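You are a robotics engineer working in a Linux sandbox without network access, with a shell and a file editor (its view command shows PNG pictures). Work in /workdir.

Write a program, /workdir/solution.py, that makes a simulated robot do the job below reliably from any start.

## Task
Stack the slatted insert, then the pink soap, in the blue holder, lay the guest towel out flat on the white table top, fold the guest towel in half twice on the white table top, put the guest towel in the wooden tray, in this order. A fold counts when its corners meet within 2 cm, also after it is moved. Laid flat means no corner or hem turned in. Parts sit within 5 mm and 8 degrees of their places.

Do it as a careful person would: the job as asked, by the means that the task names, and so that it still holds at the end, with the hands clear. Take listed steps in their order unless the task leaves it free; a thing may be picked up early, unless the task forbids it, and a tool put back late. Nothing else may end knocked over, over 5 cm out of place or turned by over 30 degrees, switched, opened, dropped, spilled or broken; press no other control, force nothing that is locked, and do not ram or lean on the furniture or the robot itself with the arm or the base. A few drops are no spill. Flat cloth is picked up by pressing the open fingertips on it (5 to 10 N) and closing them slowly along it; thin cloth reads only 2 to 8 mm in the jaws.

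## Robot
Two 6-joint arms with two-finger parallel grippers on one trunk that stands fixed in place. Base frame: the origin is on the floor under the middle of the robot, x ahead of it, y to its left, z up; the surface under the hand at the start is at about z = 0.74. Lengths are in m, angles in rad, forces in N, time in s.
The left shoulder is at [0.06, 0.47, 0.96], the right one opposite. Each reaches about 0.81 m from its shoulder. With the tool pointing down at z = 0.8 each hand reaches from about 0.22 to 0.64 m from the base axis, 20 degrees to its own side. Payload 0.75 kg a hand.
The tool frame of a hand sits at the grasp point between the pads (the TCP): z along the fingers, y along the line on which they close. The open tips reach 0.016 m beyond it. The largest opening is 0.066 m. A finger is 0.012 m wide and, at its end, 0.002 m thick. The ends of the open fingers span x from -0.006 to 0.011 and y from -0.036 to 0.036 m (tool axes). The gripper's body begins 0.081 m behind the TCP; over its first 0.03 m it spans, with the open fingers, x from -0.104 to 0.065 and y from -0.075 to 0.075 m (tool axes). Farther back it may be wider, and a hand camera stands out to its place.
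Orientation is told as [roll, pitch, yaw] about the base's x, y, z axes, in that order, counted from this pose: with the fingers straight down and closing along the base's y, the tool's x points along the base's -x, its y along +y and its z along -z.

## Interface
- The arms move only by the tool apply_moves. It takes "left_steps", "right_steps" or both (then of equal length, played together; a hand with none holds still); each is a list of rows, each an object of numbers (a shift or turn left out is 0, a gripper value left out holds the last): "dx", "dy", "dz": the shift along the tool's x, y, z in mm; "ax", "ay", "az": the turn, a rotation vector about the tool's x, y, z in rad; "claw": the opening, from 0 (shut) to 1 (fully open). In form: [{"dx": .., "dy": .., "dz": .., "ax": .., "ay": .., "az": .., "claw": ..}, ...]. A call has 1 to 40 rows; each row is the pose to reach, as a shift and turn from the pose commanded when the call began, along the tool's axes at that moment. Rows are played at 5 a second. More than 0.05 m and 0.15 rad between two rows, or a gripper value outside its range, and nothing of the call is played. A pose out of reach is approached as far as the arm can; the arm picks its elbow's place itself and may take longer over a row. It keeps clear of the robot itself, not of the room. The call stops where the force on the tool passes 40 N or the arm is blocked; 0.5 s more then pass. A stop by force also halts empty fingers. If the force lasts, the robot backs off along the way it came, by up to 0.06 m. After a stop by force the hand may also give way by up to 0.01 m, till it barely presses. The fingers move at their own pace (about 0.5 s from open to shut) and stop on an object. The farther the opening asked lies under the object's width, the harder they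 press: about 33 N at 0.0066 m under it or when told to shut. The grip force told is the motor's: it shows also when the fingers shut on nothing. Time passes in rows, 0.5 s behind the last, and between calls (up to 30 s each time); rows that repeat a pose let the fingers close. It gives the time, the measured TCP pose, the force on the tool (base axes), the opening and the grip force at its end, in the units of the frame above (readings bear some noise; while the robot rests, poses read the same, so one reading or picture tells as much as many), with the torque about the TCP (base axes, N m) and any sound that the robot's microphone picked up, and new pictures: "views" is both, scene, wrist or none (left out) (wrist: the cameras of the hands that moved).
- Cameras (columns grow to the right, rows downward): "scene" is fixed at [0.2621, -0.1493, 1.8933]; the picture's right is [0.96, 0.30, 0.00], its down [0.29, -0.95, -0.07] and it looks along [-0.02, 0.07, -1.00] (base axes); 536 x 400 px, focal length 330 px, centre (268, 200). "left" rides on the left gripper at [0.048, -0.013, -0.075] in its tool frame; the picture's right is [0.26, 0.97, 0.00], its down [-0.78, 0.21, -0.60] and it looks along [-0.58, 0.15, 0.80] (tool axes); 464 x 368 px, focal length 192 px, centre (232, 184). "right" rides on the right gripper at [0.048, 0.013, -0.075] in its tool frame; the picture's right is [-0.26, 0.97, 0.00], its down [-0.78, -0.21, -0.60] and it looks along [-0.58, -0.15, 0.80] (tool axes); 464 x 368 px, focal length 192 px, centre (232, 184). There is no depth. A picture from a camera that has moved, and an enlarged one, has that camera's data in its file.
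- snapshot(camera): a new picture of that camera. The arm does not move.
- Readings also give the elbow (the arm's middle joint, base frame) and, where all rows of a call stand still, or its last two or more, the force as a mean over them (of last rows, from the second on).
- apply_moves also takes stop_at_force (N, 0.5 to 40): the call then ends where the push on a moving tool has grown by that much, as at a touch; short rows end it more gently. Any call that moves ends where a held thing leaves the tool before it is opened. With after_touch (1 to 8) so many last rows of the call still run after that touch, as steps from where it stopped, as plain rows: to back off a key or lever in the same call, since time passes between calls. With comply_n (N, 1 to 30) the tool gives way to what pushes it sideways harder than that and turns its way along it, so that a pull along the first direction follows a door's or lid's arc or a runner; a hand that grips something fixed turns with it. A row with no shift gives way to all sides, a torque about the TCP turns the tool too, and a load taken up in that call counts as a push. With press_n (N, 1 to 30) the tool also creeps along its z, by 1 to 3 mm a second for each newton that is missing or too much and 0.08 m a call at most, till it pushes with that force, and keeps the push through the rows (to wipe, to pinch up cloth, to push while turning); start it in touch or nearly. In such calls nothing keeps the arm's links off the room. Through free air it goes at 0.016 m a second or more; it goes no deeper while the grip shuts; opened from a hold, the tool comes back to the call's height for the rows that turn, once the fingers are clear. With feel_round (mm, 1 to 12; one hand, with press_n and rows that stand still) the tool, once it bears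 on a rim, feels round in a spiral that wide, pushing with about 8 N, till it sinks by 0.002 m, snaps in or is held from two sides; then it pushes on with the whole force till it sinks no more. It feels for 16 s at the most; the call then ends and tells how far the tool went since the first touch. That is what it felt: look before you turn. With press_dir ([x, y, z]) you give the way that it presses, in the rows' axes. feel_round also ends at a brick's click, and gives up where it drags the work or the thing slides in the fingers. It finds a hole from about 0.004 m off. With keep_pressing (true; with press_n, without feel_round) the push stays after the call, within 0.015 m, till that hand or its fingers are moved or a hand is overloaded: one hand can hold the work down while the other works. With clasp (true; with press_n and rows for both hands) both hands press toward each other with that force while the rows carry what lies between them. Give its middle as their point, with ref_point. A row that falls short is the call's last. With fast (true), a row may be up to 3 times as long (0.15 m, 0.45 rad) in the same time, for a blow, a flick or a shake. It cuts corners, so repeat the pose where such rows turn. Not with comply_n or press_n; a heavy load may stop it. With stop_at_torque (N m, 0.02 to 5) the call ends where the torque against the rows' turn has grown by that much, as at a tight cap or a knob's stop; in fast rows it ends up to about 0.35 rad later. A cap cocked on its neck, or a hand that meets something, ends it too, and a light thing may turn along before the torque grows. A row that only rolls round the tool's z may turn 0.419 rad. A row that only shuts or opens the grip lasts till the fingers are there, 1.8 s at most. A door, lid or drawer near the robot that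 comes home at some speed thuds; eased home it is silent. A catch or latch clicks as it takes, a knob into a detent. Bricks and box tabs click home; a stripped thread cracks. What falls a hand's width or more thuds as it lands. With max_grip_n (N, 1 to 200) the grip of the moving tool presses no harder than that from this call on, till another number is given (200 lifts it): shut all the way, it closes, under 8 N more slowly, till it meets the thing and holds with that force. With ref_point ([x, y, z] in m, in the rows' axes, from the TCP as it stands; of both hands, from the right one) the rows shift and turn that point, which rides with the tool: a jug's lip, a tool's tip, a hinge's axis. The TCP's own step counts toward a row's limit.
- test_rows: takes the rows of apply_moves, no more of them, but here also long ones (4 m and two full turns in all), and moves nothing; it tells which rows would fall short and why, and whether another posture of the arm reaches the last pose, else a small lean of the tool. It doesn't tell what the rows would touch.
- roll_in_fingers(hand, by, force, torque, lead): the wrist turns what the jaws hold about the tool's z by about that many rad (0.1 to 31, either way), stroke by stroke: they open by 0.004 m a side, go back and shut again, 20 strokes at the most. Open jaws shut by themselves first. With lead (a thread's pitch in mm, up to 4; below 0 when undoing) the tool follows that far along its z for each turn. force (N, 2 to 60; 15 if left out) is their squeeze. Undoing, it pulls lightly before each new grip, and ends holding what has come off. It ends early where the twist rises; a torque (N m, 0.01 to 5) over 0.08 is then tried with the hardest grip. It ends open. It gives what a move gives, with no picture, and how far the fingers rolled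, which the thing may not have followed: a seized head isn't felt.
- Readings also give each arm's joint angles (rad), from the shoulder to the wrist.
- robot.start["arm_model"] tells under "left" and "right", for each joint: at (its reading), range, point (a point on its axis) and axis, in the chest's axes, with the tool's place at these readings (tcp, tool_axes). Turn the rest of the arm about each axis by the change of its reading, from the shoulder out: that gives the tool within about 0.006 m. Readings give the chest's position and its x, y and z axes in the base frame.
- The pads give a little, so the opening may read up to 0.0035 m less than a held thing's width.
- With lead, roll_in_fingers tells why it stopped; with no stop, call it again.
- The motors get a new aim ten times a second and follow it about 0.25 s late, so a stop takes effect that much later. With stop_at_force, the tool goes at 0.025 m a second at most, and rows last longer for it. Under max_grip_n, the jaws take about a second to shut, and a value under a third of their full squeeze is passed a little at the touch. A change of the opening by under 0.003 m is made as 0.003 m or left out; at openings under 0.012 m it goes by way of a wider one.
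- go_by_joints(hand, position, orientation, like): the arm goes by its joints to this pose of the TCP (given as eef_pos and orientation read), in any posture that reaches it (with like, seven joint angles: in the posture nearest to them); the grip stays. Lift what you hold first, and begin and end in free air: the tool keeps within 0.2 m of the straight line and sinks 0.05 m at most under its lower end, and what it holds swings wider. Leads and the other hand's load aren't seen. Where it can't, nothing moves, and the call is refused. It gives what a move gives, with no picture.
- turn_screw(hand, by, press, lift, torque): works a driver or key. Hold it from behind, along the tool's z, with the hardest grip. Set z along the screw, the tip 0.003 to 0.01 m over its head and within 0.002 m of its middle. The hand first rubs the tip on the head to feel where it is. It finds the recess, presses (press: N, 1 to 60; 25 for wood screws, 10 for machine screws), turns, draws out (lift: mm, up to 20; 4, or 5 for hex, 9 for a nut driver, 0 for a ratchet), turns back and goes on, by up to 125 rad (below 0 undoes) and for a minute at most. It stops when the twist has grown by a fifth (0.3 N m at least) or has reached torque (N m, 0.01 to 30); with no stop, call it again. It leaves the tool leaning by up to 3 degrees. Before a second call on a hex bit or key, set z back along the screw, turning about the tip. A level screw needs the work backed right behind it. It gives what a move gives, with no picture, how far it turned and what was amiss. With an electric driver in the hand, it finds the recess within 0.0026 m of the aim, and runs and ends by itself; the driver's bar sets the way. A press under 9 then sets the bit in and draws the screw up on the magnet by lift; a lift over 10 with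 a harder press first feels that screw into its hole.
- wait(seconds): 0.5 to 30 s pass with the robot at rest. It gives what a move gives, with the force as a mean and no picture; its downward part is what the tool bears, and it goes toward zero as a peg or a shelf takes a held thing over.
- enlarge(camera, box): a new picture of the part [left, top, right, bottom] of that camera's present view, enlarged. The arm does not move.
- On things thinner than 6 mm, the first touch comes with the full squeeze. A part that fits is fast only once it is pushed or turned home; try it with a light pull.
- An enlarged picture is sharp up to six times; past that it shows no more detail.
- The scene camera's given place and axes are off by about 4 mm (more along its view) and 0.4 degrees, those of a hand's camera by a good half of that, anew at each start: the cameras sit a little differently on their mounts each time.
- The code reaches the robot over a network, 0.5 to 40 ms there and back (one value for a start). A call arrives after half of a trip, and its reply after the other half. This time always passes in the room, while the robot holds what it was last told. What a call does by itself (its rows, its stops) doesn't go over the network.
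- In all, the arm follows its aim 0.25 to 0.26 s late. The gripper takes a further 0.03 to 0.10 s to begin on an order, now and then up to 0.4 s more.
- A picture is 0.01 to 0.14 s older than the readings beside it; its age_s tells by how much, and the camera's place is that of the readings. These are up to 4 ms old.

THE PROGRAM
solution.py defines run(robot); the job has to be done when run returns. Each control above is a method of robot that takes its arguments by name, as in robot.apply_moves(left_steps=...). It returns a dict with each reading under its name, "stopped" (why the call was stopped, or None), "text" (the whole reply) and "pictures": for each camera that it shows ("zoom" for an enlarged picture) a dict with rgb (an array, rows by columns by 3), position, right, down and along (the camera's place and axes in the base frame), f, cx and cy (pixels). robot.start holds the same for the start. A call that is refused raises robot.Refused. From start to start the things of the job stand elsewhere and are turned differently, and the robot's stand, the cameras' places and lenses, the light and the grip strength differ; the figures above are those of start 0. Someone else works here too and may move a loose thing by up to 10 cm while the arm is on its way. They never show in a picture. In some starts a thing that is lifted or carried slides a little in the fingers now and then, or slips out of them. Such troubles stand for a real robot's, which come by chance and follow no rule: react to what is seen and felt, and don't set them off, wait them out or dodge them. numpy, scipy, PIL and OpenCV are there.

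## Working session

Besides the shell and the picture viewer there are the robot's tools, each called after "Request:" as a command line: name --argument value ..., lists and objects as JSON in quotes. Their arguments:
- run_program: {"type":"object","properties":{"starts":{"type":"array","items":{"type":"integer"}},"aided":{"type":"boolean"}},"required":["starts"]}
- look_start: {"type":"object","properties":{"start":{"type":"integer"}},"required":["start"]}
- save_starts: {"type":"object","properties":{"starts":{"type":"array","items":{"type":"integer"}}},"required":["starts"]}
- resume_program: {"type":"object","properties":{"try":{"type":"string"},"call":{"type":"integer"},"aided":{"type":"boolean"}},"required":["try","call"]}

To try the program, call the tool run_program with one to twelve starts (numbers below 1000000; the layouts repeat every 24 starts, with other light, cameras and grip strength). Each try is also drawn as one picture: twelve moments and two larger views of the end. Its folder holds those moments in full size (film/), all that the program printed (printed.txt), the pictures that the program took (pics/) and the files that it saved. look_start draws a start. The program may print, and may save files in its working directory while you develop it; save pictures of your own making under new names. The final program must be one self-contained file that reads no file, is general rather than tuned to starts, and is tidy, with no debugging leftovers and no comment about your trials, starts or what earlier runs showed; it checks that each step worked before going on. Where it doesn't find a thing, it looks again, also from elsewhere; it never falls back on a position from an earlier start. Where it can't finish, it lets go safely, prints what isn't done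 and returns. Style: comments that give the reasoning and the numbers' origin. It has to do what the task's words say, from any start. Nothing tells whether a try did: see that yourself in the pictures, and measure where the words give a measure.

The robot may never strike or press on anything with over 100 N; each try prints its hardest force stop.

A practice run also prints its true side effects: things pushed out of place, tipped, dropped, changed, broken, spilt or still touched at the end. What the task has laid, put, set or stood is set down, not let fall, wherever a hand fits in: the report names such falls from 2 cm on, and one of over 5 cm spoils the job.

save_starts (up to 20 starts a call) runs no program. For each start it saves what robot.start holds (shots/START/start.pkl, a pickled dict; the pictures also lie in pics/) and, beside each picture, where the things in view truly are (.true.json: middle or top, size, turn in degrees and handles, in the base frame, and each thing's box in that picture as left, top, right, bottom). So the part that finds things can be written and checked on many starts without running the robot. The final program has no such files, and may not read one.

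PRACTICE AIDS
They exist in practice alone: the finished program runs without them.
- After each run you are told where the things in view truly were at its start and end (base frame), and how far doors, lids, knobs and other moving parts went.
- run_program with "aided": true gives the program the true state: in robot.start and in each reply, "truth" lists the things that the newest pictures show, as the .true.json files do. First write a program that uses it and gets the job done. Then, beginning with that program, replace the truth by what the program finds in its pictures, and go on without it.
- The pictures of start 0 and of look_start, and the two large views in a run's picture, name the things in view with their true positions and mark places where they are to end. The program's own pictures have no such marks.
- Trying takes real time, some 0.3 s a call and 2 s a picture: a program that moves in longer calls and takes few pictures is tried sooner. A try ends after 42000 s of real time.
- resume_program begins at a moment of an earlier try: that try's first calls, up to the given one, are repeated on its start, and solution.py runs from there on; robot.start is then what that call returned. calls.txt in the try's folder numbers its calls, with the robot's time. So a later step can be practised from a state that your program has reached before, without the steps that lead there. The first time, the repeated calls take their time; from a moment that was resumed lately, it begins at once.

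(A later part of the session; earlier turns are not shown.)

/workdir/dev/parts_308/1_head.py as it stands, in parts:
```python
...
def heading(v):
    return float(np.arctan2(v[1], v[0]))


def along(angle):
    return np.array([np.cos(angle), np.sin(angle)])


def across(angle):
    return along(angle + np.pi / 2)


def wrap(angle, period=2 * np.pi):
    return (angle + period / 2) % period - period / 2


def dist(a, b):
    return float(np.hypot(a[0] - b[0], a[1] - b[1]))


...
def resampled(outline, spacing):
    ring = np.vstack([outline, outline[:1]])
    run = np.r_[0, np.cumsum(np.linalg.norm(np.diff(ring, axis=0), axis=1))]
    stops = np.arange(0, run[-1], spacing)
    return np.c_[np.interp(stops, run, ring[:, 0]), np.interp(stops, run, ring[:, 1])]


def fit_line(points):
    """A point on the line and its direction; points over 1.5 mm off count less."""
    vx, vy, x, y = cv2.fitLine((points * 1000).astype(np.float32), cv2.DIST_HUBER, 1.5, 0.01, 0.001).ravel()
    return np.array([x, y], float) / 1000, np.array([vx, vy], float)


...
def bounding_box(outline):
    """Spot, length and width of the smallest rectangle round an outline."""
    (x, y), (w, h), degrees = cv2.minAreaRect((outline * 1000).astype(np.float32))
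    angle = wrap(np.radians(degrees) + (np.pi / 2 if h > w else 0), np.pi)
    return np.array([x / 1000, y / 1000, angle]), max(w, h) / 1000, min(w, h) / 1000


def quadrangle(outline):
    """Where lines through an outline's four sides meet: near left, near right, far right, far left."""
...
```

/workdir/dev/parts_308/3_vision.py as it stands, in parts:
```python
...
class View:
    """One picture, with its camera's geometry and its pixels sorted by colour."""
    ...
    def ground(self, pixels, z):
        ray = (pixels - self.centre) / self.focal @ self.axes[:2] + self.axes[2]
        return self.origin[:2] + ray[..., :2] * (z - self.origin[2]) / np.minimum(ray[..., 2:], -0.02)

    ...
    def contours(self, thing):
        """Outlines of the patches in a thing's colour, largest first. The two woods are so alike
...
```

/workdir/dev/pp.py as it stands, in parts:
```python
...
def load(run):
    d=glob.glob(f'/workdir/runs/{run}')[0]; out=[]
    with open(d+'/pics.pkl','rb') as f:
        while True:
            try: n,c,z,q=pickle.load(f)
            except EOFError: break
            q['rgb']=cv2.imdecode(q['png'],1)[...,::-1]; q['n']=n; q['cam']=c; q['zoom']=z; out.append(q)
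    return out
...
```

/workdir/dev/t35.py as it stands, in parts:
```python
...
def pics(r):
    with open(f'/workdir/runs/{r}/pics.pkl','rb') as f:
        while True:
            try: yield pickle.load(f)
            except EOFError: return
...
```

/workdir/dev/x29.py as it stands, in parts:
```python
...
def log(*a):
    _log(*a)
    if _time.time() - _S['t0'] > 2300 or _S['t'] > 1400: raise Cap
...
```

Request:
run_program --starts '[168,169,170,171,172,174,175,176,177,178,181,182]' --aided true

```text
start 168: the program ran to its end; ended at 1315 s after 882 calls; force stops 0; side effects: guest towel is still touched; picture: runs/312_start168/film.png
truly, at the start (base frame, m): soap holder middle [0.478, 0.13, 0.748], turned -152.0 degrees; slatted insert middle [0.543, 0.296, 0.748], turned 73.0 degrees; guest soap middle [0.577, 0.018, 0.753], turned -148.0 degrees; guest towel middle [0.325, 0.183, 0.761], its own corners [[0.334, 0.283, 0.743], [0.277, 0.161, 0.743], [0.27, 0.124, 0.796], [0.417, 0.272, 0.743]], 27% lying open; white table top top [0.52, -0.12, 0.74], turned -90.0 degrees; towel tray top [0.375, -0.436, 0.746], turned -82.0 degrees
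truly, at the end (base frame, m): soap holder middle [0.56, 0.403, 0.748], turned -152.0 degrees; slatted insert middle [0.561, 0.403, 0.754], turned 28.0 degrees; guest soap middle [0.56, 0.401, 0.776], turned -152.0 degrees; guest towel middle [0.398, 0.012, 0.745], its own corners [[0.518, -0.179, 0.762], [0.531, 0.203, 0.757], [0.273, 0.213, 0.743], [0.263, -0.186, 0.743]], 95% lying open; white table top top [0.52, -0.12, 0.74], turned -90.0 degrees; towel tray top [0.375, -0.436, 0.746], turned -82.0 degrees; wooden tray middle [0.375, -0.436, 0.751], turned -82.0 degrees
cap

start 169: the program crashed; ended at 377 s after 285 calls; force stops 0; side effects: none; picture: runs/312_start169/film.png
truly, at the start (base frame, m): soap holder middle [0.607, 0.377, 0.748], turned -10.0 degrees; slatted insert middle [0.487, 0.048, 0.748], turned 59.0 degrees; guest soap middle [0.547, 0.273, 0.753], turned -18.0 degrees; guest towel middle [0.348, 0.312, 0.758], its own corners [[0.358, 0.41, 0.743], [0.3, 0.293, 0.743], [0.268, 0.207, 0.756], [0.443, 0.414, 0.743]], 34% lying open; white table top top [0.57, 0.03, 0.74], turned -90.0 degrees; towel tray top [0.477, -0.329, 0.746], turned -116.0 degrees; wooden tray middle [0.477, -0.329, 0.751], turned -116.0 degrees
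truly, at the end (base frame, m): soap holder middle [0.607, 0.38, 0.748], turned -10.0 degrees; slatted insert middle [0.608, 0.379, 0.754], turned -10.0 degrees; guest soap middle [0.607, 0.38, 0.776], turned -11.0 degrees; guest towel middle [0.408, -0.011, 0.754], its own corners [[0.494, 0.061, 0.756], [0.51, 0.057, 0.743], [0.515, 0.05, 0.751], [0.46, -0.036, 0.753]], 27% lying open; white table top top [0.57, 0.03, 0.74], turned -90.0 degrees; towel tray top [0.477, -0.329, 0.746], turned -116.0 degrees
Traceback (most recent call last):
  File "solution.py", line 1678, in run
    try: _run(robot)
         ~~~~^^^^^^^
  File "solution.py", line 1569, in run
    undone = work(arms)
  File "solution.py", line 1557, in work
    undone = [name for name, *_ in dropwhile(lambda stage: persist(arms, *stage[1:]), stages)]
                                   ~~~~~~~~~^^^^^^^^^^^^^^^^^^^^^^^^^^^^^^^^^^^^^^^^^^^^^^^^^
  File "solution.py", line 1557, in <lambda>
    undone = [name for name, *_ in dropwhile(lambda stage: persist(arms, *stage[1:]), stages)]
                                                           ~~~~~~~^^^^^^^^^^^^^^^^^^
  File "solution.py", line 1539, in persist
    if step():
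       ~~~~^^
  File "solution.py", line 1496, in step
    return self.stow(cloth)
           ~~~~~~~~~^^^^^^^
  File "solution.py", line 1525, in stow
    self.approve(cloth)
    ~~~~~~~~~~~~^^^^^^^
  File "solution.py", line 1666, in approve
    try: _approve(self, cloth)
         ~~~~~~~~^^^^^^^^^^^^^
  File "solution.py", line 1391, in approve
    self.eyes.view(LEFT)
    ~~~~~~~~~~~~~~^^^^^^
  File "solution.py", line 581, in view
    picture = self.robot.snapshot(camera=camera)['pictures'][camera]
              ~~~~~~~~~~~~~~~~~~~^^^^^^^^^^^^^^^
  File "solution.py", line 1593, in f
    with open('state.pkl', 'ab') as o: _pk.dump((_S['n'], {k: v for k, v in vars(a_).items() if k not in ('robot', 'reply')}, [{k: v for k, v in vars(x).items() if k not in ('robot', 'arms', 'eyes', 'towel', 'whole', 'grid')} for x in _S.get('objs', [])]), o)
                                       ~~~~~~~~^^^^^^^^^^^^^^^^^^^^^^^^^^^^^^^^^^^^^^^^^^^^^^^^^^^^^^^^^^^^^^^^^^^^^^^^^^^^^^^^^^^^^^^^^^^^^^^^^^^^^^^^^^^^^^^^^^^^^^^^^^^^^^^^^^^^^^^^^^^^^^^^^^^^^^^^^^^^^^^^^^^^^^^^^^^^^^^^^^^^^^^^^^^^^^^^^^^^^^^^^^^^^^^^^^^^
AttributeError: Can't get local object 'approve.<locals>.<lambda>'

start 170: the program crashed; ended at 589 s after 408 calls; force stops 0; side effects: none; picture: runs/312_start170/film.png
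truly, at the start (base frame, m): soap holder middle [0.513, -0.071, 0.748], turned -22.0 degrees; slatted insert middle [0.435, 0.377, 0.748], turned 62.0 degrees; guest soap middle [0.695, 0.188, 0.753], turned 84.0 degrees; guest towel middle [0.274, 0.198, 0.761], its own corners [[0.251, 0.295, 0.743], [0.238, 0.162, 0.743], [0.233, 0.136, 0.788], [0.341, 0.312, 0.743]], 26% lying open; white table top top [0.52, -0.12, 0.74], turned -90.0 degrees; towel tray top [0.482, -0.442, 0.746], turned -84.0 degrees
truly, at the end (base frame, m): soap holder middle [0.579, 0.317, 0.748], turned -43.0 degrees; slatted insert middle [0.576, 0.318, 0.754], turned 137.0 degrees; guest soap middle [0.575, 0.318, 0.776], turned 137.0 degrees; guest towel middle [0.426, 0.009, 0.752], its own corners [[0.54, 0.049, 0.76], [0.533, 0.053, 0.75], [0.53, 0.057, 0.745], [0.527, 0.051, 0.769]], 27% lying open; white table top top [0.52, -0.12, 0.74], turned -90.0 degrees; towel tray top [0.482, -0.442, 0.746], turned -84.0 degrees
Traceback (most recent call last):
  File "solution.py", line 1678, in run
    try: _run(robot)
         ~~~~^^^^^^^
  File "solution.py", line 1569, in run
    undone = work(arms)
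  File "solution.py", line 1557, in work
    undone = [name for name, *_ in dropwhile(lambda stage: persist(arms, *stage[1:]), stages)]
                                   ~~~~~~~~~^^^^^^^^^^^^^^^^^^^^^^^^^^^^^^^^^^^^^^^^^^^^^^^^^
  File "solution.py", line 1557, in <lambda>
    undone = [name for name, *_ in dropwhile(lambda stage: persist(arms, *stage[1:]), stages)]
                                                           ~~~~~~~^^^^^^^^^^^^^^^^^^
  File "solution.py", line 1539, in persist
    if step():
       ~~~~^^
  File "solution.py", line 1496, in step
    return self.stow(cloth)
           ~~~~~~~~~^^^^^^^
  File "solution.py", line 1525, in stow
    self.approve(cloth)
    ~~~~~~~~~~~~^^^^^^^
  File "solution.py", line 1666, in approve
    try: _approve(self, cloth)
         ~~~~~~~~^^^^^^^^^^^^^
  File "solution.py", line 1391, in approve
    self.eyes.view(LEFT)
    ~~~~~~~~~~~~~~^^^^^^
  File "solution.py", line 581, in view
    picture = self.robot.snapshot(camera=camera)['pictures'][camera]
              ~~~~~~~~~~~~~~~~~~~^^^^^^^^^^^^^^^
  File "solution.py", line 1593, in f
    with open('state.pkl', 'ab') as o: _pk.dump((_S['n'], {k: v for k, v in vars(a_).items() if k not in ('robot', 'reply')}, [{k: v for k, v in vars(x).items() if k not in ('robot', 'arms', 'eyes', 'towel', 'whole', 'grid')} for x in _S.get('objs', [])]), o)
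                                       ~~~~~~~~^^^^^^^^^^^^^^^^^^^^^^^^^^^^^^^^^^^^^^^^^^^^^^^^^^^^^^^^^^^^^^^^^^^^^^^^^^^^^^^^^^^^^^^^^^^^^^^^^^^^^^^^^^^^^^^^^^^^^^^^^^^^^^^^^^^^^^^^^^^^^^^^^^^^^^^^^^^^^^^^^^^^^^^^^^^^^^^^^^^^^^^^^^^^^^^^^^^^^^^^^^^^^^^^^^^^
AttributeError: Can't get local object 'approve.<locals>.<lambda>'

start 171: the program ran to its end; ended at 1389 s after 940 calls; force stops 0; side effects: none; picture: runs/312_start171/film.png
truly, at the start (base frame, m): soap holder middle [0.629, 0.221, 0.748], turned -29.0 degrees; slatted insert middle [0.513, 0.506, 0.748], turned 166.0 degrees; guest soap middle [0.664, 0.379, 0.753], turned 119.0 degrees; guest towel middle [0.306, 0.349, 0.761], its own corners [[0.305, 0.44, 0.743], [0.262, 0.318, 0.743], [0.317, 0.212, 0.743], [0.381, 0.451, 0.743]], 28% lying open; white table top top [0.57, 0.03, 0.74], turned -90.0 degrees; towel tray top [0.564, -0.249, 0.746], turned -107.0 degrees
truly, at the end (base frame, m): soap holder middle [0.585, 0.444, 0.748], turned -29.0 degrees; slatted insert middle [0.583, 0.445, 0.754], turned 156.0 degrees; guest soap middle [0.583, 0.443, 0.776], turned 151.0 degrees; guest towel middle [0.393, 0.117, 0.743], its own corners [[0.254, -0.079, 0.743], [0.251, 0.31, 0.743], [0.526, 0.318, 0.743], [0.53, -0.081, 0.743]], 100% lying open; white table top top [0.57, 0.03, 0.74], turned -90.0 degrees; towel tray top [0.564, -0.249, 0.746], turned -106.0 degrees
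cap

start 172: the program crashed; ended at 408 s after 306 calls; force stops 0; side effects: none; picture: runs/312_start172/film.png
truly, at the start (base frame, m): soap holder middle [0.519, 0.141, 0.748], turned -73.0 degrees; slatted insert middle [0.708, 0.279, 0.748], turned 140.0 degrees; guest soap middle [0.55, 0.005, 0.753], turned -128.0 degrees; guest towel middle [0.363, 0.311, 0.759], its own corners [[0.376, 0.399, 0.743], [0.316, 0.287, 0.743], [0.306, 0.182, 0.758], [0.45, 0.414, 0.743]], 29% lying open; white table top top [0.57, -0.07, 0.74], turned -90.0 degrees; towel tray top [0.48, -0.438, 0.746], turned -86.0 degrees
truly, at the end (base frame, m): soap holder middle [0.579, 0.316, 0.748], turned -62.0 degrees; slatted insert middle [0.58, 0.315, 0.754], turned 118.0 degrees; guest soap middle [0.577, 0.316, 0.776], turned -61.0 degrees; guest towel middle [0.406, -0.018, 0.753], its own corners [[0.5, 0.044, 0.77], [0.497, 0.044, 0.743], [0.504, 0.04, 0.751], [0.504, 0.046, 0.758]], 26% lying open; white table top top [0.57, -0.07, 0.74], turned -90.0 degrees; towel tray top [0.48, -0.438, 0.746], turned -86.0 degrees
Traceback (most recent call last):
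  File "solution.py", line 1678, in run
    try: _run(robot)
         ~~~~^^^^^^^
  File "solution.py", line 1569, in run
    undone = work(arms)
  File "solution.py", line 1557, in work
    undone = [name for name, *_ in dropwhile(lambda stage: persist(arms, *stage[1:]), stages)]
                                   ~~~~~~~~~^^^^^^^^^^^^^^^^^^^^^^^^^^^^^^^^^^^^^^^^^^^^^^^^^
  File "solution.py", line 1557, in <lambda>
    undone = [name for name, *_ in dropwhile(lambda stage: persist(arms, *stage[1:]), stages)]
                                                           ~~~~~~~^^^^^^^^^^^^^^^^^^
  File "solution.py", line 1539, in persist
    if step():
       ~~~~^^
  File "solution.py", line 1496, in step
    return self.stow(cloth)
           ~~~~~~~~~^^^^^^^
  File "solution.py", line 1525, in stow
    self.approve(cloth)
    ~~~~~~~~~~~~^^^^^^^
  File "solution.py", line 1666, in approve
    try: _approve(self, cloth)
         ~~~~~~~~^^^^^^^^^^^^^
  File "solution.py", line 1391, in approve
    self.eyes.view(LEFT)
    ~~~~~~~~~~~~~~^^^^^^
  File "solution.py", line 581, in view
    picture = self.robot.snapshot(camera=camera)['pictures'][camera]
              ~~~~~~~~~~~~~~~~~~~^^^^^^^^^^^^^^^
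  File "solution.py", line 1593, in f
    with open('state.pkl', 'ab') as o: _pk.dump((_S['n'], {k: v for k, v in vars(a_).items() if k not in ('robot', 'reply')}, [{k: v for k, v in vars(x).items() if k not in ('robot', 'arms', 'eyes', 'towel', 'whole', 'grid')} for x in _S.get('objs', [])]), o)
                                       ~~~~~~~~^^^^^^^^^^^^^^^^^^^^^^^^^^^^^^^^^^^^^^^^^^^^^^^^^^^^^^^^^^^^^^^^^^^^^^^^^^^^^^^^^^^^^^^^^^^^^^^^^^^^^^^^^^^^^^^^^^^^^^^^^^^^^^^^^^^^^^^^^^^^^^^^^^^^^^^^^^^^^^^^^^^^^^^^^^^^^^^^^^^^^^^^^^^^^^^^^^^^^^^^^^^^^^^^^^^^
AttributeError: Can't get local object 'approve.<locals>.<lambda>'

start 174: the program ran to its end; ended at 1325 s after 872 calls; force stops 0; side effects: none; picture: runs/312_start174/film.png
truly, at the start (base frame, m): soap holder middle [0.526, 0.171, 0.748], turned 62.0 degrees; slatted insert middle [0.624, 0.336, 0.748], turned 39.0 degrees; guest soap middle [0.545, -0.054, 0.753], turned -126.0 degrees; guest towel middle [0.297, 0.215, 0.758], its own corners [[0.284, 0.311, 0.743], [0.249, 0.185, 0.743], [0.359, 0.044, 0.743], [0.371, 0.322, 0.743]], 34% lying open; white table top top [0.52, -0.12, 0.74], turned -90.0 degrees; towel tray top [0.433, -0.378, 0.746], turned -89.0 degrees; wooden tray middle [0.433, -0.378, 0.751], turned -89.0 degrees
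truly, at the end (base frame, m): soap holder middle [0.571, 0.435, 0.748], turned 41.0 degrees; slatted insert middle [0.574, 0.437, 0.754], turned 43.0 degrees; guest soap middle [0.57, 0.435, 0.776], turned -138.0 degrees; guest towel middle [0.408, 0.01, 0.743], its own corners [[0.277, -0.193, 0.743], [0.269, 0.207, 0.743], [0.543, 0.208, 0.748], [0.551, -0.183, 0.746]], 100% lying open; white table top top [0.52, -0.12, 0.74], turned -90.0 degrees; towel tray top [0.433, -0.378, 0.746], turned -89.0 degrees
cap

start 175: the program crashed; ended at 456 s after 344 calls; force stops 0; side effects: none; picture: runs/312_start175/film.png
truly, at the start (base frame, m): soap holder middle [0.51, 0.126, 0.748], turned -113.0 degrees; slatted insert middle [0.615, 0.163, 0.748], turned -1.0 degrees; guest soap middle [0.469, 0.008, 0.753], turned 121.0 degrees; guest towel middle [0.325, 0.185, 0.759], its own corners [[0.309, 0.287, 0.743], [0.281, 0.156, 0.743], [0.277, 0.086, 0.769], [0.388, 0.304, 0.743]], 32% lying open; white table top top [0.52, -0.12, 0.74], turned -90.0 degrees; towel tray top [0.466, -0.482, 0.746], turned -93.0 degrees
truly, at the end (base frame, m): soap holder middle [0.575, 0.317, 0.748], turned -134.0 degrees; slatted insert middle [0.576, 0.318, 0.754], turned 48.0 degrees; guest soap middle [0.576, 0.318, 0.776], turned 47.0 degrees; guest towel middle [0.406, -0.002, 0.752], its own corners [[0.511, 0.059, 0.757], [0.505, 0.06, 0.747], [0.505, 0.049, 0.743], [0.498, 0.059, 0.766]], 26% lying open; white table top top [0.52, -0.12, 0.74], turned -90.0 degrees; towel tray top [0.466, -0.482, 0.746], turned -93.0 degrees
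Traceback (most recent call last):
  File "solution.py", line 1678, in run
    try: _run(robot)
         ~~~~^^^^^^^
  File "solution.py", line 1569, in run
    undone = work(arms)
  File "solution.py", line 1557, in work
    undone = [name for name, *_ in dropwhile(lambda stage: persist(arms, *stage[1:]), stages)]
                                   ~~~~~~~~~^^^^^^^^^^^^^^^^^^^^^^^^^^^^^^^^^^^^^^^^^^^^^^^^^
  File "solution.py", line 1557, in <lambda>
    undone = [name for name, *_ in dropwhile(lambda stage: persist(arms, *stage[1:]), stages)]
                                                           ~~~~~~~^^^^^^^^^^^^^^^^^^
  File "solution.py", line 1539, in persist
    if step():
       ~~~~^^
  File "solution.py", line 1496, in step
    return self.stow(cloth)
           ~~~~~~~~~^^^^^^^
  File "solution.py", line 1525, in stow
    self.approve(cloth)
    ~~~~~~~~~~~~^^^^^^^
  File "solution.py", line 1666, in approve
    try: _approve(self, cloth)
         ~~~~~~~~^^^^^^^^^^^^^
  File "solution.py", line 1391, in approve
    self.eyes.view(LEFT)
    ~~~~~~~~~~~~~~^^^^^^
  File "solution.py", line 581, in view
    picture = self.robot.snapshot(camera=camera)['pictures'][camera]
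              ~~~~~~~~~~~~~~~~~~~^^^^^^^^^^^^^^^
  File "solution.py", line 1593, in f
    with open('state.pkl', 'ab') as o: _pk.dump((_S['n'], {k: v for k, v in vars(a_).items() if k not in ('robot', 'reply')}, [{k: v for k, v in vars(x).items() if k not in ('robot', 'arms', 'eyes', 'towel', 'whole', 'grid')} for x in _S.get('objs', [])]), o)
                                       ~~~~~~~~^^^^^^^^^^^^^^^^^^^^^^^^^^^^^^^^^^^^^^^^^^^^^^^^^^^^^^^^^^^^^^^^^^^^^^^^^^^^^^^^^^^^^^^^^^^^^^^^^^^^^^^^^^^^^^^^^^^^^^^^^^^^^^^^^^^^^^^^^^^^^^^^^^^^^^^^^^^^^^^^^^^^^^^^^^^^^^^^^^^^^^^^^^^^^^^^^^^^^^^^^^^^^^^^^^^^
AttributeError: Can't get local object 'approve.<locals>.<lambda>'

start 176: the program crashed; ended at 756 s after 559 calls; force stops 0; side effects: none; picture: runs/312_start176/film.png
truly, at the start (base frame, m): soap holder middle [0.545, 0.161, 0.748], turned -109.0 degrees; slatted insert middle [0.562, 0.308, 0.748], turned -36.0 degrees; guest soap middle [0.656, -0.129, 0.753], turned 147.0 degrees; guest towel middle [0.327, 0.184, 0.76], its own corners [[0.331, 0.287, 0.743], [0.28, 0.162, 0.743], [0.264, 0.058, 0.757], [0.417, 0.287, 0.743]], 29% lying open; white table top top [0.57, -0.17, 0.74], turned -90.0 degrees; towel tray top [0.561, -0.392, 0.746], turned -102.0 degrees
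truly, at the end (base frame, m): soap holder middle [0.577, 0.413, 0.748], turned -129.0 degrees; slatted insert middle [0.579, 0.412, 0.754], turned 52.0 degrees; guest soap middle [0.576, 0.414, 0.776], turned -128.0 degrees; guest towel middle [0.423, 0.007, 0.753], its own corners [[0.524, 0.064, 0.755], [0.525, 0.066, 0.761], [0.52, 0.059, 0.768], [0.517, 0.072, 0.743]], 27% lying open; white table top top [0.57, -0.17, 0.74], turned -90.0 degrees; towel tray top [0.561, -0.392, 0.746], turned -102.0 degrees
Traceback (most recent call last):
  File "solution.py", line 1678, in run
    try: _run(robot)
         ~~~~^^^^^^^
  File "solution.py", line 1569, in run
    undone = work(arms)
  File "solution.py", line 1557, in work
    undone = [name for name, *_ in dropwhile(lambda stage: persist(arms, *stage[1:]), stages)]
                                   ~~~~~~~~~^^^^^^^^^^^^^^^^^^^^^^^^^^^^^^^^^^^^^^^^^^^^^^^^^
  File "solution.py", line 1557, in <lambda>
    undone = [name for name, *_ in dropwhile(lambda stage: persist(arms, *stage[1:]), stages)]
                                                           ~~~~~~~^^^^^^^^^^^^^^^^^^
  File "solution.py", line 1539, in persist
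    if step():
       ~~~~^^
  File "solution.py", line 1496, in step
    return self.stow(cloth)
           ~~~~~~~~~^^^^^^^
  File "solution.py", line 1525, in stow
    self.approve(cloth)
    ~~~~~~~~~~~~^^^^^^^
  File "solution.py", line 1666, in approve
    try: _approve(self, cloth)
         ~~~~~~~~^^^^^^^^^^^^^
  File "solution.py", line 1391, in approve
    self.eyes.view(LEFT)
    ~~~~~~~~~~~~~~^^^^^^
  File "solution.py", line 581, in view
    picture = self.robot.snapshot(camera=camera)['pictures'][camera]
              ~~~~~~~~~~~~~~~~~~~^^^^^^^^^^^^^^^
  File "solution.py", line 1593, in f
    with open('state.pkl', 'ab') as o: _pk.dump((_S['n'], {k: v for k, v in vars(a_).items() if k not in ('robot', 'reply')}, [{k: v for k, v in vars(x).items() if k not in ('robot', 'arms', 'eyes', 'towel', 'whole', 'grid')} for x in _S.get('objs', [])]), o)
                                       ~~~~~~~~^^^^^^^^^^^^^^^^^^^^^^^^^^^^^^^^^^^^^^^^^^^^^^^^^^^^^^^^^^^^^^^^^^^^^^^^^^^^^^^^^^^^^^^^^^^^^^^^^^^^^^^^^^^^^^^^^^^^^^^^^^^^^^^^^^^^^^^^^^^^^^^^^^^^^^^^^^^^^^^^^^^^^^^^^^^^^^^^^^^^^^^^^^^^^^^^^^^^^^^^^^^^^^^^^^^^
AttributeError: Can't get local object 'approve.<locals>.<lambda>'

start 177: the program ran to its end; ended at 1260 s after 832 calls; force stops 0; side effects: guest towel is still touched; picture: runs/312_start177/film.png
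truly, at the start (base frame, m): soap holder middle [0.679, 0.233, 0.748], turned 64.0 degrees; slatted insert middle [0.6, 0.362, 0.748], turned 54.0 degrees; guest soap middle [0.387, 0.231, 0.753], turned 150.0 degrees; guest towel middle [0.351, 0.427, 0.762], its own corners [[0.361, 0.525, 0.743], [0.303, 0.405, 0.743], [0.282, 0.377, 0.763], [0.445, 0.513, 0.743]], 26% lying open; white table top top [0.52, 0.08, 0.74], turned -90.0 degrees; towel tray top [0.44, -0.329, 0.746], turned -110.0 degrees; wooden tray middle [0.44, -0.329, 0.751], turned -110.0 degrees
truly, at the end (base frame, m): soap holder middle [0.623, 0.474, 0.748], turned 54.0 degrees; slatted insert middle [0.622, 0.472, 0.754], turned 53.0 degrees; guest soap middle [0.622, 0.474, 0.776], turned -125.0 degrees; guest towel middle [0.399, 0.03, 0.745], its own corners [[0.534, 0.23, 0.745], [0.546, -0.16, 0.743], [0.279, -0.166, 0.76], [0.277, 0.215, 0.762]], 97% lying open; white table top top [0.52, 0.08, 0.74], turned -90.0 degrees; towel tray top [0.44, -0.329, 0.746], turned -110.0 degrees; wooden tray middle [0.44, -0.329, 0.751], turned -110.0 degrees
cap

start 178: the program crashed; ended at 476 s after 338 calls; force stops 0; side effects: none; picture: runs/312_start178/film.png
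truly, at the start (base frame, m): soap holder middle [0.489, 0.285, 0.748], turned -95.0 degrees; slatted insert middle [0.632, 0.187, 0.748], turned -7.0 degrees; guest soap middle [0.435, -0.005, 0.753], turned 109.0 degrees; guest towel middle [0.308, 0.351, 0.761], its own corners [[0.324, 0.444, 0.743], [0.26, 0.33, 0.743], [0.316, 0.203, 0.743], [0.397, 0.438, 0.743]], 28% lying open; white table top top [0.52, -0.02, 0.74], turned -90.0 degrees; towel tray top [0.397, -0.25, 0.746], turned -64.0 degrees; wooden tray middle [0.397, -0.25, 0.751], turned -64.0 degrees
truly, at the end (base frame, m): soap holder middle [0.578, 0.485, 0.748], turned -117.0 degrees; slatted insert middle [0.577, 0.485, 0.754], turned 64.0 degrees; guest soap middle [0.578, 0.483, 0.776], turned 63.0 degrees; guest towel middle [0.428, 0.022, 0.752], its own corners [[0.524, 0.077, 0.746], [0.521, 0.078, 0.769], [0.541, 0.072, 0.753], [0.533, 0.072, 0.749]], 27% lying open; white table top top [0.52, -0.02, 0.74], turned -90.0 degrees; towel tray top [0.397, -0.25, 0.746], turned -64.0 degrees; wooden tray middle [0.397, -0.25, 0.751], turned -64.0 degrees
Traceback (most recent call last):
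  File "solution.py", line 1678, in run
    try: _run(robot)
         ~~~~^^^^^^^
  File "solution.py", line 1569, in run
    undone = work(arms)
  File "solution.py", line 1557, in work
    undone = [name for name, *_ in dropwhile(lambda stage: persist(arms, *stage[1:]), stages)]
                                   ~~~~~~~~~^^^^^^^^^^^^^^^^^^^^^^^^^^^^^^^^^^^^^^^^^^^^^^^^^
  File "solution.py", line 1557, in <lambda>
    undone = [name for name, *_ in dropwhile(lambda stage: persist(arms, *stage[1:]), stages)]
                                                           ~~~~~~~^^^^^^^^^^^^^^^^^^
  File "solution.py", line 1539, in persist
    if step():
       ~~~~^^
  File "solution.py", line 1496, in step
    return self.stow(cloth)
           ~~~~~~~~~^^^^^^^
  File "solution.py", line 1525, in stow
    self.approve(cloth)
    ~~~~~~~~~~~~^^^^^^^
  File "solution.py", line 1666, in approve
    try: _approve(self, cloth)
         ~~~~~~~~^^^^^^^^^^^^^
  File "solution.py", line 1391, in approve
    self.eyes.view(LEFT)
    ~~~~~~~~~~~~~~^^^^^^
  File "solution.py", line 581, in view
    picture = self.robot.snapshot(camera=camera)['pictures'][camera]
              ~~~~~~~~~~~~~~~~~~~^^^^^^^^^^^^^^^
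  File "solution.py", line 1593, in f
    with open('state.pkl', 'ab') as o: _pk.dump((_S['n'], {k: v for k, v in vars(a_).items() if k not in ('robot', 'reply')}, [{k: v for k, v in vars(x).items() if k not in ('robot', 'arms', 'eyes', 'towel', 'whole', 'grid')} for x in _S.get('objs', [])]), o)
                                       ~~~~~~~~^^^^^^^^^^^^^^^^^^^^^^^^^^^^^^^^^^^^^^^^^^^^^^^^^^^^^^^^^^^^^^^^^^^^^^^^^^^^^^^^^^^^^^^^^^^^^^^^^^^^^^^^^^^^^^^^^^^^^^^^^^^^^^^^^^^^^^^^^^^^^^^^^^^^^^^^^^^^^^^^^^^^^^^^^^^^^^^^^^^^^^^^^^^^^^^^^^^^^^^^^^^^^^^^^^^^
AttributeError: Can't get local object 'approve.<locals>.<lambda>'

start 181: the program crashed; ended at 454 s after 350 calls; force stops 0; side effects: none; picture: runs/312_start181/film.png
truly, at the start (base frame, m): soap holder middle [0.483, 0.244, 0.748], turned -171.0 degrees; slatted insert middle [0.485, 0.42, 0.748], turned -175.0 degrees; guest soap middle [0.57, 0.11, 0.753], turned 10.0 degrees; guest towel middle [0.311, 0.341, 0.761], its own corners [[0.33, 0.431, 0.743], [0.264, 0.319, 0.743], [0.251, 0.298, 0.784], [0.401, 0.425, 0.743]], 26% lying open; white table top top [0.52, -0.02, 0.74], turned -90.0 degrees; towel tray top [0.465, -0.288, 0.746], turned -109.0 degrees; wooden tray middle [0.465, -0.288, 0.751], turned -109.0 degrees
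truly, at the end (base frame, m): soap holder middle [0.604, 0.39, 0.748], turned -161.0 degrees; slatted insert middle [0.603, 0.39, 0.754], turned -162.0 degrees; guest soap middle [0.603, 0.389, 0.776], turned 18.0 degrees; guest towel middle [0.439, 0.009, 0.752], its own corners [[0.538, 0.069, 0.746], [0.54, 0.072, 0.751], [0.524, 0.071, 0.77], [0.525, 0.077, 0.743]], 27% lying open; white table top top [0.52, -0.02, 0.74], turned -90.0 degrees; towel tray top [0.465, -0.288, 0.746], turned -109.0 degrees
Traceback (most recent call last):
  File "solution.py", line 1678, in run
    try: _run(robot)
         ~~~~^^^^^^^
  File "solution.py", line 1569, in run
    undone = work(arms)
  File "solution.py", line 1557, in work
    undone = [name for name, *_ in dropwhile(lambda stage: persist(arms, *stage[1:]), stages)]
                                   ~~~~~~~~~^^^^^^^^^^^^^^^^^^^^^^^^^^^^^^^^^^^^^^^^^^^^^^^^^
  File "solution.py", line 1557, in <lambda>
    undone = [name for name, *_ in dropwhile(lambda stage: persist(arms, *stage[1:]), stages)]
                                                           ~~~~~~~^^^^^^^^^^^^^^^^^^
  File "solution.py", line 1539, in persist
    if step():
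       ~~~~^^
  File "solution.py", line 1496, in step
    return self.stow(cloth)
           ~~~~~~~~~^^^^^^^
  File "solution.py", line 1525, in stow
    self.approve(cloth)
    ~~~~~~~~~~~~^^^^^^^
  File "solution.py", line 1666, in approve
    try: _approve(self, cloth)
         ~~~~~~~~^^^^^^^^^^^^^
  File "solution.py", line 1391, in approve
    self.eyes.view(LEFT)
    ~~~~~~~~~~~~~~^^^^^^
  File "solution.py", line 581, in view
    picture = self.robot.snapshot(camera=camera)['pictures'][camera]
              ~~~~~~~~~~~~~~~~~~~^^^^^^^^^^^^^^^
  File "solution.py", line 1593, in f
    with open('state.pkl', 'ab') as o: _pk.dump((_S['n'], {k: v for k, v in vars(a_).items() if k not in ('robot', 'reply')}, [{k: v for k, v in vars(x).items() if k not in ('robot', 'arms', 'eyes', 'towel', 'whole', 'grid')} for x in _S.get('objs', [])]), o)
                                       ~~~~~~~~^^^^^^^^^^^^^^^^^^^^^^^^^^^^^^^^^^^^^^^^^^^^^^^^^^^^^^^^^^^^^^^^^^^^^^^^^^^^^^^^^^^^^^^^^^^^^^^^^^^^^^^^^^^^^^^^^^^^^^^^^^^^^^^^^^^^^^^^^^^^^^^^^^^^^^^^^^^^^^^^^^^^^^^^^^^^^^^^^^^^^^^^^^^^^^^^^^^^^^^^^^^^^^^^^^^^
AttributeError: Can't get local object 'approve.<locals>.<lambda>'

start 182: the program crashed; ended at 383 s after 290 calls; force stops 0; side effects: none; picture: runs/312_start182/film.png
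truly, at the start (base frame, m): soap holder middle [0.572, 0.233, 0.748], turned 33.0 degrees; slatted insert middle [0.515, 0.415, 0.748], turned 50.0 degrees; guest soap middle [0.556, 0.011, 0.753], turned -37.0 degrees; guest towel middle [0.294, 0.268, 0.761], its own corners [[0.314, 0.366, 0.743], [0.238, 0.255, 0.743], [0.29, 0.141, 0.743], [0.399, 0.345, 0.743]], 30% lying open; white table top top [0.52, -0.02, 0.74], turned -90.0 degrees; towel tray top [0.513, -0.262, 0.746], turned -116.0 degrees; wooden tray middle [0.513, -0.262, 0.751], turned -116.0 degrees
truly, at the end (base frame, m): soap holder middle [0.623, 0.487, 0.748], turned 43.0 degrees; slatted insert middle [0.622, 0.486, 0.754], turned 43.0 degrees; guest soap middle [0.623, 0.487, 0.776], turned 43.0 degrees; guest towel middle [0.431, -0.001, 0.752], its own corners [[0.541, 0.046, 0.757], [0.531, 0.058, 0.749], [0.528, 0.057, 0.743], [0.532, 0.045, 0.763]], 27% lying open; white table top top [0.52, -0.02, 0.74], turned -90.0 degrees; towel tray top [0.513, -0.262, 0.746], turned -116.0 degrees
Traceback (most recent call last):
  File "solution.py", line 1678, in run
    try: _run(robot)
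         ~~~~^^^^^^^
  File "solution.py", line 1569, in run
    undone = work(arms)
  File "solution.py", line 1557, in work
    undone = [name for name, *_ in dropwhile(lambda stage: persist(arms, *stage[1:]), stages)]
                                   ~~~~~~~~~^^^^^^^^^^^^^^^^^^^^^^^^^^^^^^^^^^^^^^^^^^^^^^^^^
  File "solution.py", line 1557, in <lambda>
    undone = [name for name, *_ in dropwhile(lambda stage: persist(arms, *stage[1:]), stages)]
                                                           ~~~~~~~^^^^^^^^^^^^^^^^^^
  File "solution.py", line 1539, in persist
    if step():
       ~~~~^^
  File "solution.py", line 1496, in step
    return self.stow(cloth)
           ~~~~~~~~~^^^^^^^
  File "solution.py", line 1525, in stow
    self.approve(cloth)
    ~~~~~~~~~~~~^^^^^^^
  File "solution.py", line 1666, in approve
    try: _approve(self, cloth)
         ~~~~~~~~^^^^^^^^^^^^^
  File "solution.py", line 1391, in approve
    self.eyes.view(LEFT)
    ~~~~~~~~~~~~~~^^^^^^
  File "solution.py", line 581, in view
    picture = self.robot.snapshot(camera=camera)['pictures'][camera]
              ~~~~~~~~~~~~~~~~~~~^^^^^^^^^^^^^^^
  File "solution.py", line 1593, in f
    with open('state.pkl', 'ab') as o: _pk.dump((_S['n'], {k: v for k, v in vars(a_).items() if k not in ('robot', 'reply')}, [{k: v for k, v in vars(x).items() if k not in ('robot', 'arms', 'eyes', 'towel', 'whole', 'grid')} for x in _S.get('objs', [])]), o)
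                                       ~~~~~~~~^^^^^^^^^^^^^^^^^^^^^^^^^^^^^^^^^^^^^^^^^^^^^^^^^^^^^^^^^^^^^^^^^^^^^^^^^^^^^^^^^^^^^^^^^^^^^^^^^^^^^^^^^^^^^^^^^^^^^^^^^^^^^^^^^^^^^^^^^^^^^^^^^^^^^^^^^^^^^^^^^^^^^^^^^^^^^^^^^^^^^^^^^^^^^^^^^^^^^^^^^^^^^^^^^^^^
AttributeError: Can't get local object 'approve.<locals>.<lambda>'
```

```bash
cd /workdir
python3 dev/f2.py 312 | grep .; cat > dev/t42.py <<'EOF'
import glob,re,numpy as np
R=[]
for i,f in enumerate(sorted(glob.glob('runs/312*/log.txt'))):
    T=open(f).read()
    for l in T.splitlines():
        if 'GRIP' in l: v=l.split()[2:]; R.append([i*2+(v[0]=='right')]+[float(x) for x in v[1:]])
    if ' after ' in T:
        g=lambda k:np.array(re.findall(r'-?\d+',[l for l in T.splitlines() if k in l][-1].split(k)[1]),float)
        lo,af,dn,F=g(' lower '),g(' after '),g(' down [['),g('FOLD1')
        def low(v): c=v[4:].reshape(4,3); c=c[np.argsort(-c[:,1])]; return np.array([p[np.argmin(p[:,2])][:2] for p in (c[:2],c[2:])]).ravel()
        print(f[14:17],'F1 L',F[3:5],'R',F[:2],'seen',af[:4]-lo[:4],'lower moved',low(dn)-low(lo))
R=np.array(R); R=R[(R[:,7]<750)&(np.hypot(R[:,5],R[:,6])<50)]
for k in set(R[:,0]): m=R[:,0]==k; R[m,5:7]-=R[m,5:7].mean(0)-R[:,5:7].mean(0)
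for lat in (-9,0,9):
  for d in (0,9):
    a=R[(R[:,1]==lat)&(R[:,2]==d)]; print(lat,d,len(a),a[:,5:7].mean(0).round(),a[:,5:7].std(0).round(1),'gap',a[:,4].mean().round(),*[np.sort(a[a[:,3]==o,5]).astype(int) for o in (40,16)])
EOF
python3 dev/t42.py; grep -c "did not take" runs/312_start{168,171,174,177}/log.txt | cut -d: -f2 | xargs
```

```text
312s169:279 F1(-1,-5)(12,-1) g56/75 len193@-63 200x148 | -5,7 -51,-89 -22,10 Q106
312s170:403 F1(-2,-5)(6,-12) g67/81 len197@-51 204x142 | -4,3 8,-2 -5,-3 Q13
312s172:301 F1(-3,-6)(10,-17) g60/88 len193@-53 202x141 | -7,4 0,6 -4,4 Q8
312s175:339 F1(10,2)(0,-10) g46/99 len193@-63 206x143 | 1,-11 6,-1 -7,-1 Q13
312s176:554 F1(23,-15)(20,-24) g54/93 len194@-41 198x143 | -8,7 1,2 -3,-5 Q13
312s178:333 F1(-2,-12)(2,-10) g49/87 len195@-41 208x140 | -10,4 8,1 -13,5 Q21
312s181:345 F1(-8,-14)(17,-16) g55/78 len200@-41 208x139 | -13,8 2,3 -14,2 Q16
312s182:285 F1(-2,-5)(1,-13) g51/70 len194@-48 205x144 | -3,-1 12,-10 3,-13 Q17
169 F1 L [12. -1.] R [-1. -5.] seen [  9.  -5.   5. -12.] lower moved [15. -2.  4. -8.]
170 F1 L [  6. -12.] R [-2. -5.] seen [ 0. -4. 16. -6.] lower moved [ 0. -5. 16. -4.]
172 F1 L [ 10. -17.] R [-3. -6.] seen [-2. -2. 16. -4.] lower moved [-2. -2. 14. -3.]
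175 F1 L [  0. -10.] R [10.  2.] seen [-4. -7. 24. -4.] lower moved [-3. -6. 14. -6.]
176 F1 L [ 20. -24.] R [ 23. -15.] seen [ 0.  0. 24. -1.] lower moved [ 0.  0.  5. -3.]
178 F1 L [  2. -10.] R [ -2. -12.] seen [ -3.  -4.  15. -12.] lower moved [-1. -4. 13. -4.]
181 F1 L [ 17. -16.] R [ -8. -14.] seen [ 20. -21.   9. -12.] lower moved [ 0. -2. 11. -3.]
182 F1 L [  1. -13.] R [-2. -5.] seen [-4. -3. 19. -2.] lower moved [-3. -3. 18.  0.]
-9 0 11 [21. -4.] [8.8 5.8] gap 30.0 [ 7 14 14] [15 15 17 20 25 27 35 36]
-9 9 14 [ 28. -10.] [5. 6.] gap 36.0 [20 24 25 28 31 38] [22 22 24 26 28 29 29 37]
0 0 15 [23. -2.] [6.3 7.3] gap 27.0 [19 21 21 25 26 30 31 31] [ 5 18 19 19 20 22 27]
0 9 22 [ 30. -10.] [4.3 5.4] gap 35.0 [23 24 28 29 29 30 32 32 33 34 36] [21 22 23 26 27 28 30 31 32 32 36]
9 0 18 [17. -2.] [4.3 5.8] gap 26.0 [10 12 12 14 17 18 20 20 20 22 23 23] [ 9 12 15 17 18 19]
9 9 13 [ 26. -11.] [7.1 8. ] gap 42.0 [11 13 20 21 25 28 32 32] [24 26 28 33 34]
11 7 5 1
```

```bash
cd /workdir; cat > dev/t43.py <<'EOF'
import sys,glob,pickle,re,os; import numpy as np, cv2
src='\n\n'.join(open(f).read() for f in sorted(glob.glob('/workdir/dev/parts/[1-8]_*.py')))
exec(''.join(l for l in src.splitlines(True) if not l.rstrip().endswith('#D')))
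if not os.path.exists('dev/strips.pkl'):
  E=[]
  for d in sorted(glob.glob('runs/*/log.txt')):
    r=d.split('/')[1]
    if r[:3] not in ('268','280','283','292','305','311','312'): continue
    L=open(d).read().splitlines(); C=[]
    for i,l in enumerate(L):
        n=int(l.split('/')[0])
        if ' sides ' in l: last=n
        if ' lower ' in l: e=dict(r=r,flat=last,strips=[],f=None)
        if 'FOLD1' in l and not e['f']: e['f']=[[int(a),int(b)] for a,b in re.findall(r'\[(-?\d+), (-?\d+),',l)]
        if ' size 1 ' in l:
            if not e['strips']: C.append(e)
            e['strips'].append(n)
        if 'prongs' in l: e['prongs']=l
    want={n for e in C for n in [e['flat']]+e['strips'][:2]}; O={}; white=None
    with open(f'runs/{r}/pics.pkl','rb') as f:
        while want:
            try: n,c,z,q=pickle.load(f)
            except EOFError: break
            if c=='scene' and (white is None or n in want):
                q['rgb']=cv2.imdecode(q['png'],1)[...,::-1]; v=View(q,white); white=v.white
                if n in want: O[n]=(v.ground(v.contours('towel')[0],.745),v.origin)
    for e in C: e['O']=[O[n] for n in [e['flat']]+e['strips'][:2]]
    E+=C
  pickle.dump(E,open('dev/strips.pkl','wb'))
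E=pickle.load(open('dev/strips.pkl','rb'))
def end_width(o,facing,k=.03):
    s,l,w=bounding_box(o); a=facing+wrap(s[2]-facing,np.pi); u,v=((o-s[:2])@np.array([along(a),across(a)]).T).T
    p,d=fit_line(o[(v<-.04)&(abs(u-l/2+.05)<.04)]); n=across(a+wrap(heading(d)-a,np.pi))
    return np.median((o[(v>.04)&(abs(u-l/2+.012+k/2)<k/2)]-p)@n)*1000
R=[]
for e in E:
    def at(k,z): o,c=e['O'][k]; return resampled(c[:2]+(o-c[:2])*(c[2]-z)/(c[2]-.745),.002)
    fl=at(0,.745); q=quadrangle(fl); e['W']=dist(q[1],q[2])*1000
    e['w']=[end_width(at(1,.75),-np.pi/2),end_width(at(2,.75),0) if len(e['O'])>2 else np.nan]
    if e['f']: R.append([*e['f'][0],*e['w'],e['W']])
R=np.array(R); R=R[np.argsort(R[:,0])]
if __name__=='__main__':
  print(' '.join('%d:%.0f/%.0f'%(r[0],r[2]-r[4]/2,r[3]-r[4]/2) for r in R))
  m=(R[:,0]>4)&~np.isnan(R[:,3])&(R[:,1]>-7)
  for cols in ([2],[3],[2,4],[3,4],[2,3,4]):
    A=np.c_[R[m][:,cols],np.ones(m.sum())]; c=np.linalg.lstsq(A,R[m,0],rcond=None)[0]; print(cols,c.round(2),(A@c-R[m,0]).std().round(1),R[m,0].std().round(1))
  for e in E:
    if e['r'][:3]=='311' and 'prongs' in e: print(e['prongs'].split('/')[0],e['prongs'].split(']',1)[1][7:18],np.round(np.array(e['w'])-e['W']/2),end='; ')
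EOF
timeout 400 python3 dev/t43.py
```

```text
-11:-1/-1 -9:0/-0 -8:-1/-2 -7:-1/-1 -7:0/2 -6:-1/-0 -5:1/1 -5:-2/-0 -4:-1/-0 -4:1/1 -4:-3/-2 -3:-2/-2 -3:0/0 -3:-1/1 -3:-0/0 -3:-1/-2 -3:-3/-2 -3:-3/-3 -2:-2/-1 -2:-2/-1 -2:-2/-2 -2:-5/-4 -2:-2/-0 -2:-3/-2 -2:-2/-2 -1:-2/-1 -1:-1/-0 -1:-1/-0 -1:-3/-1 0:-2/nan 0:-2/-2 0:-0/1 1:-1/-1 1:-2/-2 1:-3/-2 1:-1/-0 1:-4/-4 2:-4/-4 2:1/3 3:-3/-5 3:2/2 4:-4/-3 4:-2/-2 4:-4/-2 5:-2/-1 5:-3/-4 5:-2/-2 5:2/2 6:1/-1 6:-3/-3 6:-7/-5 6:-10/-1 6:-4/2 7:2/1 7:1/1 8:3/1 9:-2/0 9:-14/-17 10:-2/2 10:-4/-4 10:-5/-2 11:-5/0 11:-1/-1 11:-2/-4 11:-5/-7 12:-3/-4 12:-8/-2 12:-9/-7 12:-8/-8 12:-2/-2 13:-6/-7 13:-13/-7 14:-5/-2 14:-0/-5 14:1/-1 14:2/-2 14:-6/-0 14:-2/-1 15:-3/-7 15:0/-5 16:2/-0 20:-13/-9 21:3/0 21:-0/1 22:2/0 23:-14/-8 25:2/4 25:-9/-11 27:8/4 28:3/3 30:8/8 30:-9/-1
[2] [  0.35 -33.39] 6.5 6.8
[3] [  0.45 -47.84] 6.5 6.8
[2, 4] [ 0.37 -0.43 79.9 ] 6.4 6.8
[3, 4] [ 0.49 -0.44 68.38] 6.4 6.8
[2, 3, 4] [ 0.16  0.35 -0.45 68.27] 6.4 6.8
333 [[9, -4], [ [-2. -1.]; 718 lse [-2. -4.]; 1335 [[13, -18], [3. 0.]; 1764 [7, -7], [1 [0. 1.]; 2005 [[4, -2], [ [0. 1.]; 2230 lse [1. 0.]; 2441 lse [-3. -4.]; 2721 [6, 2], [13 [-5. -4.]; 2899 lse [-6. -4.]; 3159 lse [-3. -5.]; 3369 [[0, 4], [- [1. 1.]; 361 lse [-2. -1.]; 613 lse [-1.  0.]; 789 [[9, -12],  [-1. -2.]; 1059 [[7, 7], [1 [-7. -1.]; 1267 lse [ 0. -0.]; 1475 lse [-16. -13.]; 1873 [[3, 6], [- [1. 1.]; 2140 [[10, -3],  [-1. -0.]; 2346 [[8, 2], [2 [-0.  1.]; 2529 [[5, 6], [1 [-3. -2.]; 
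```

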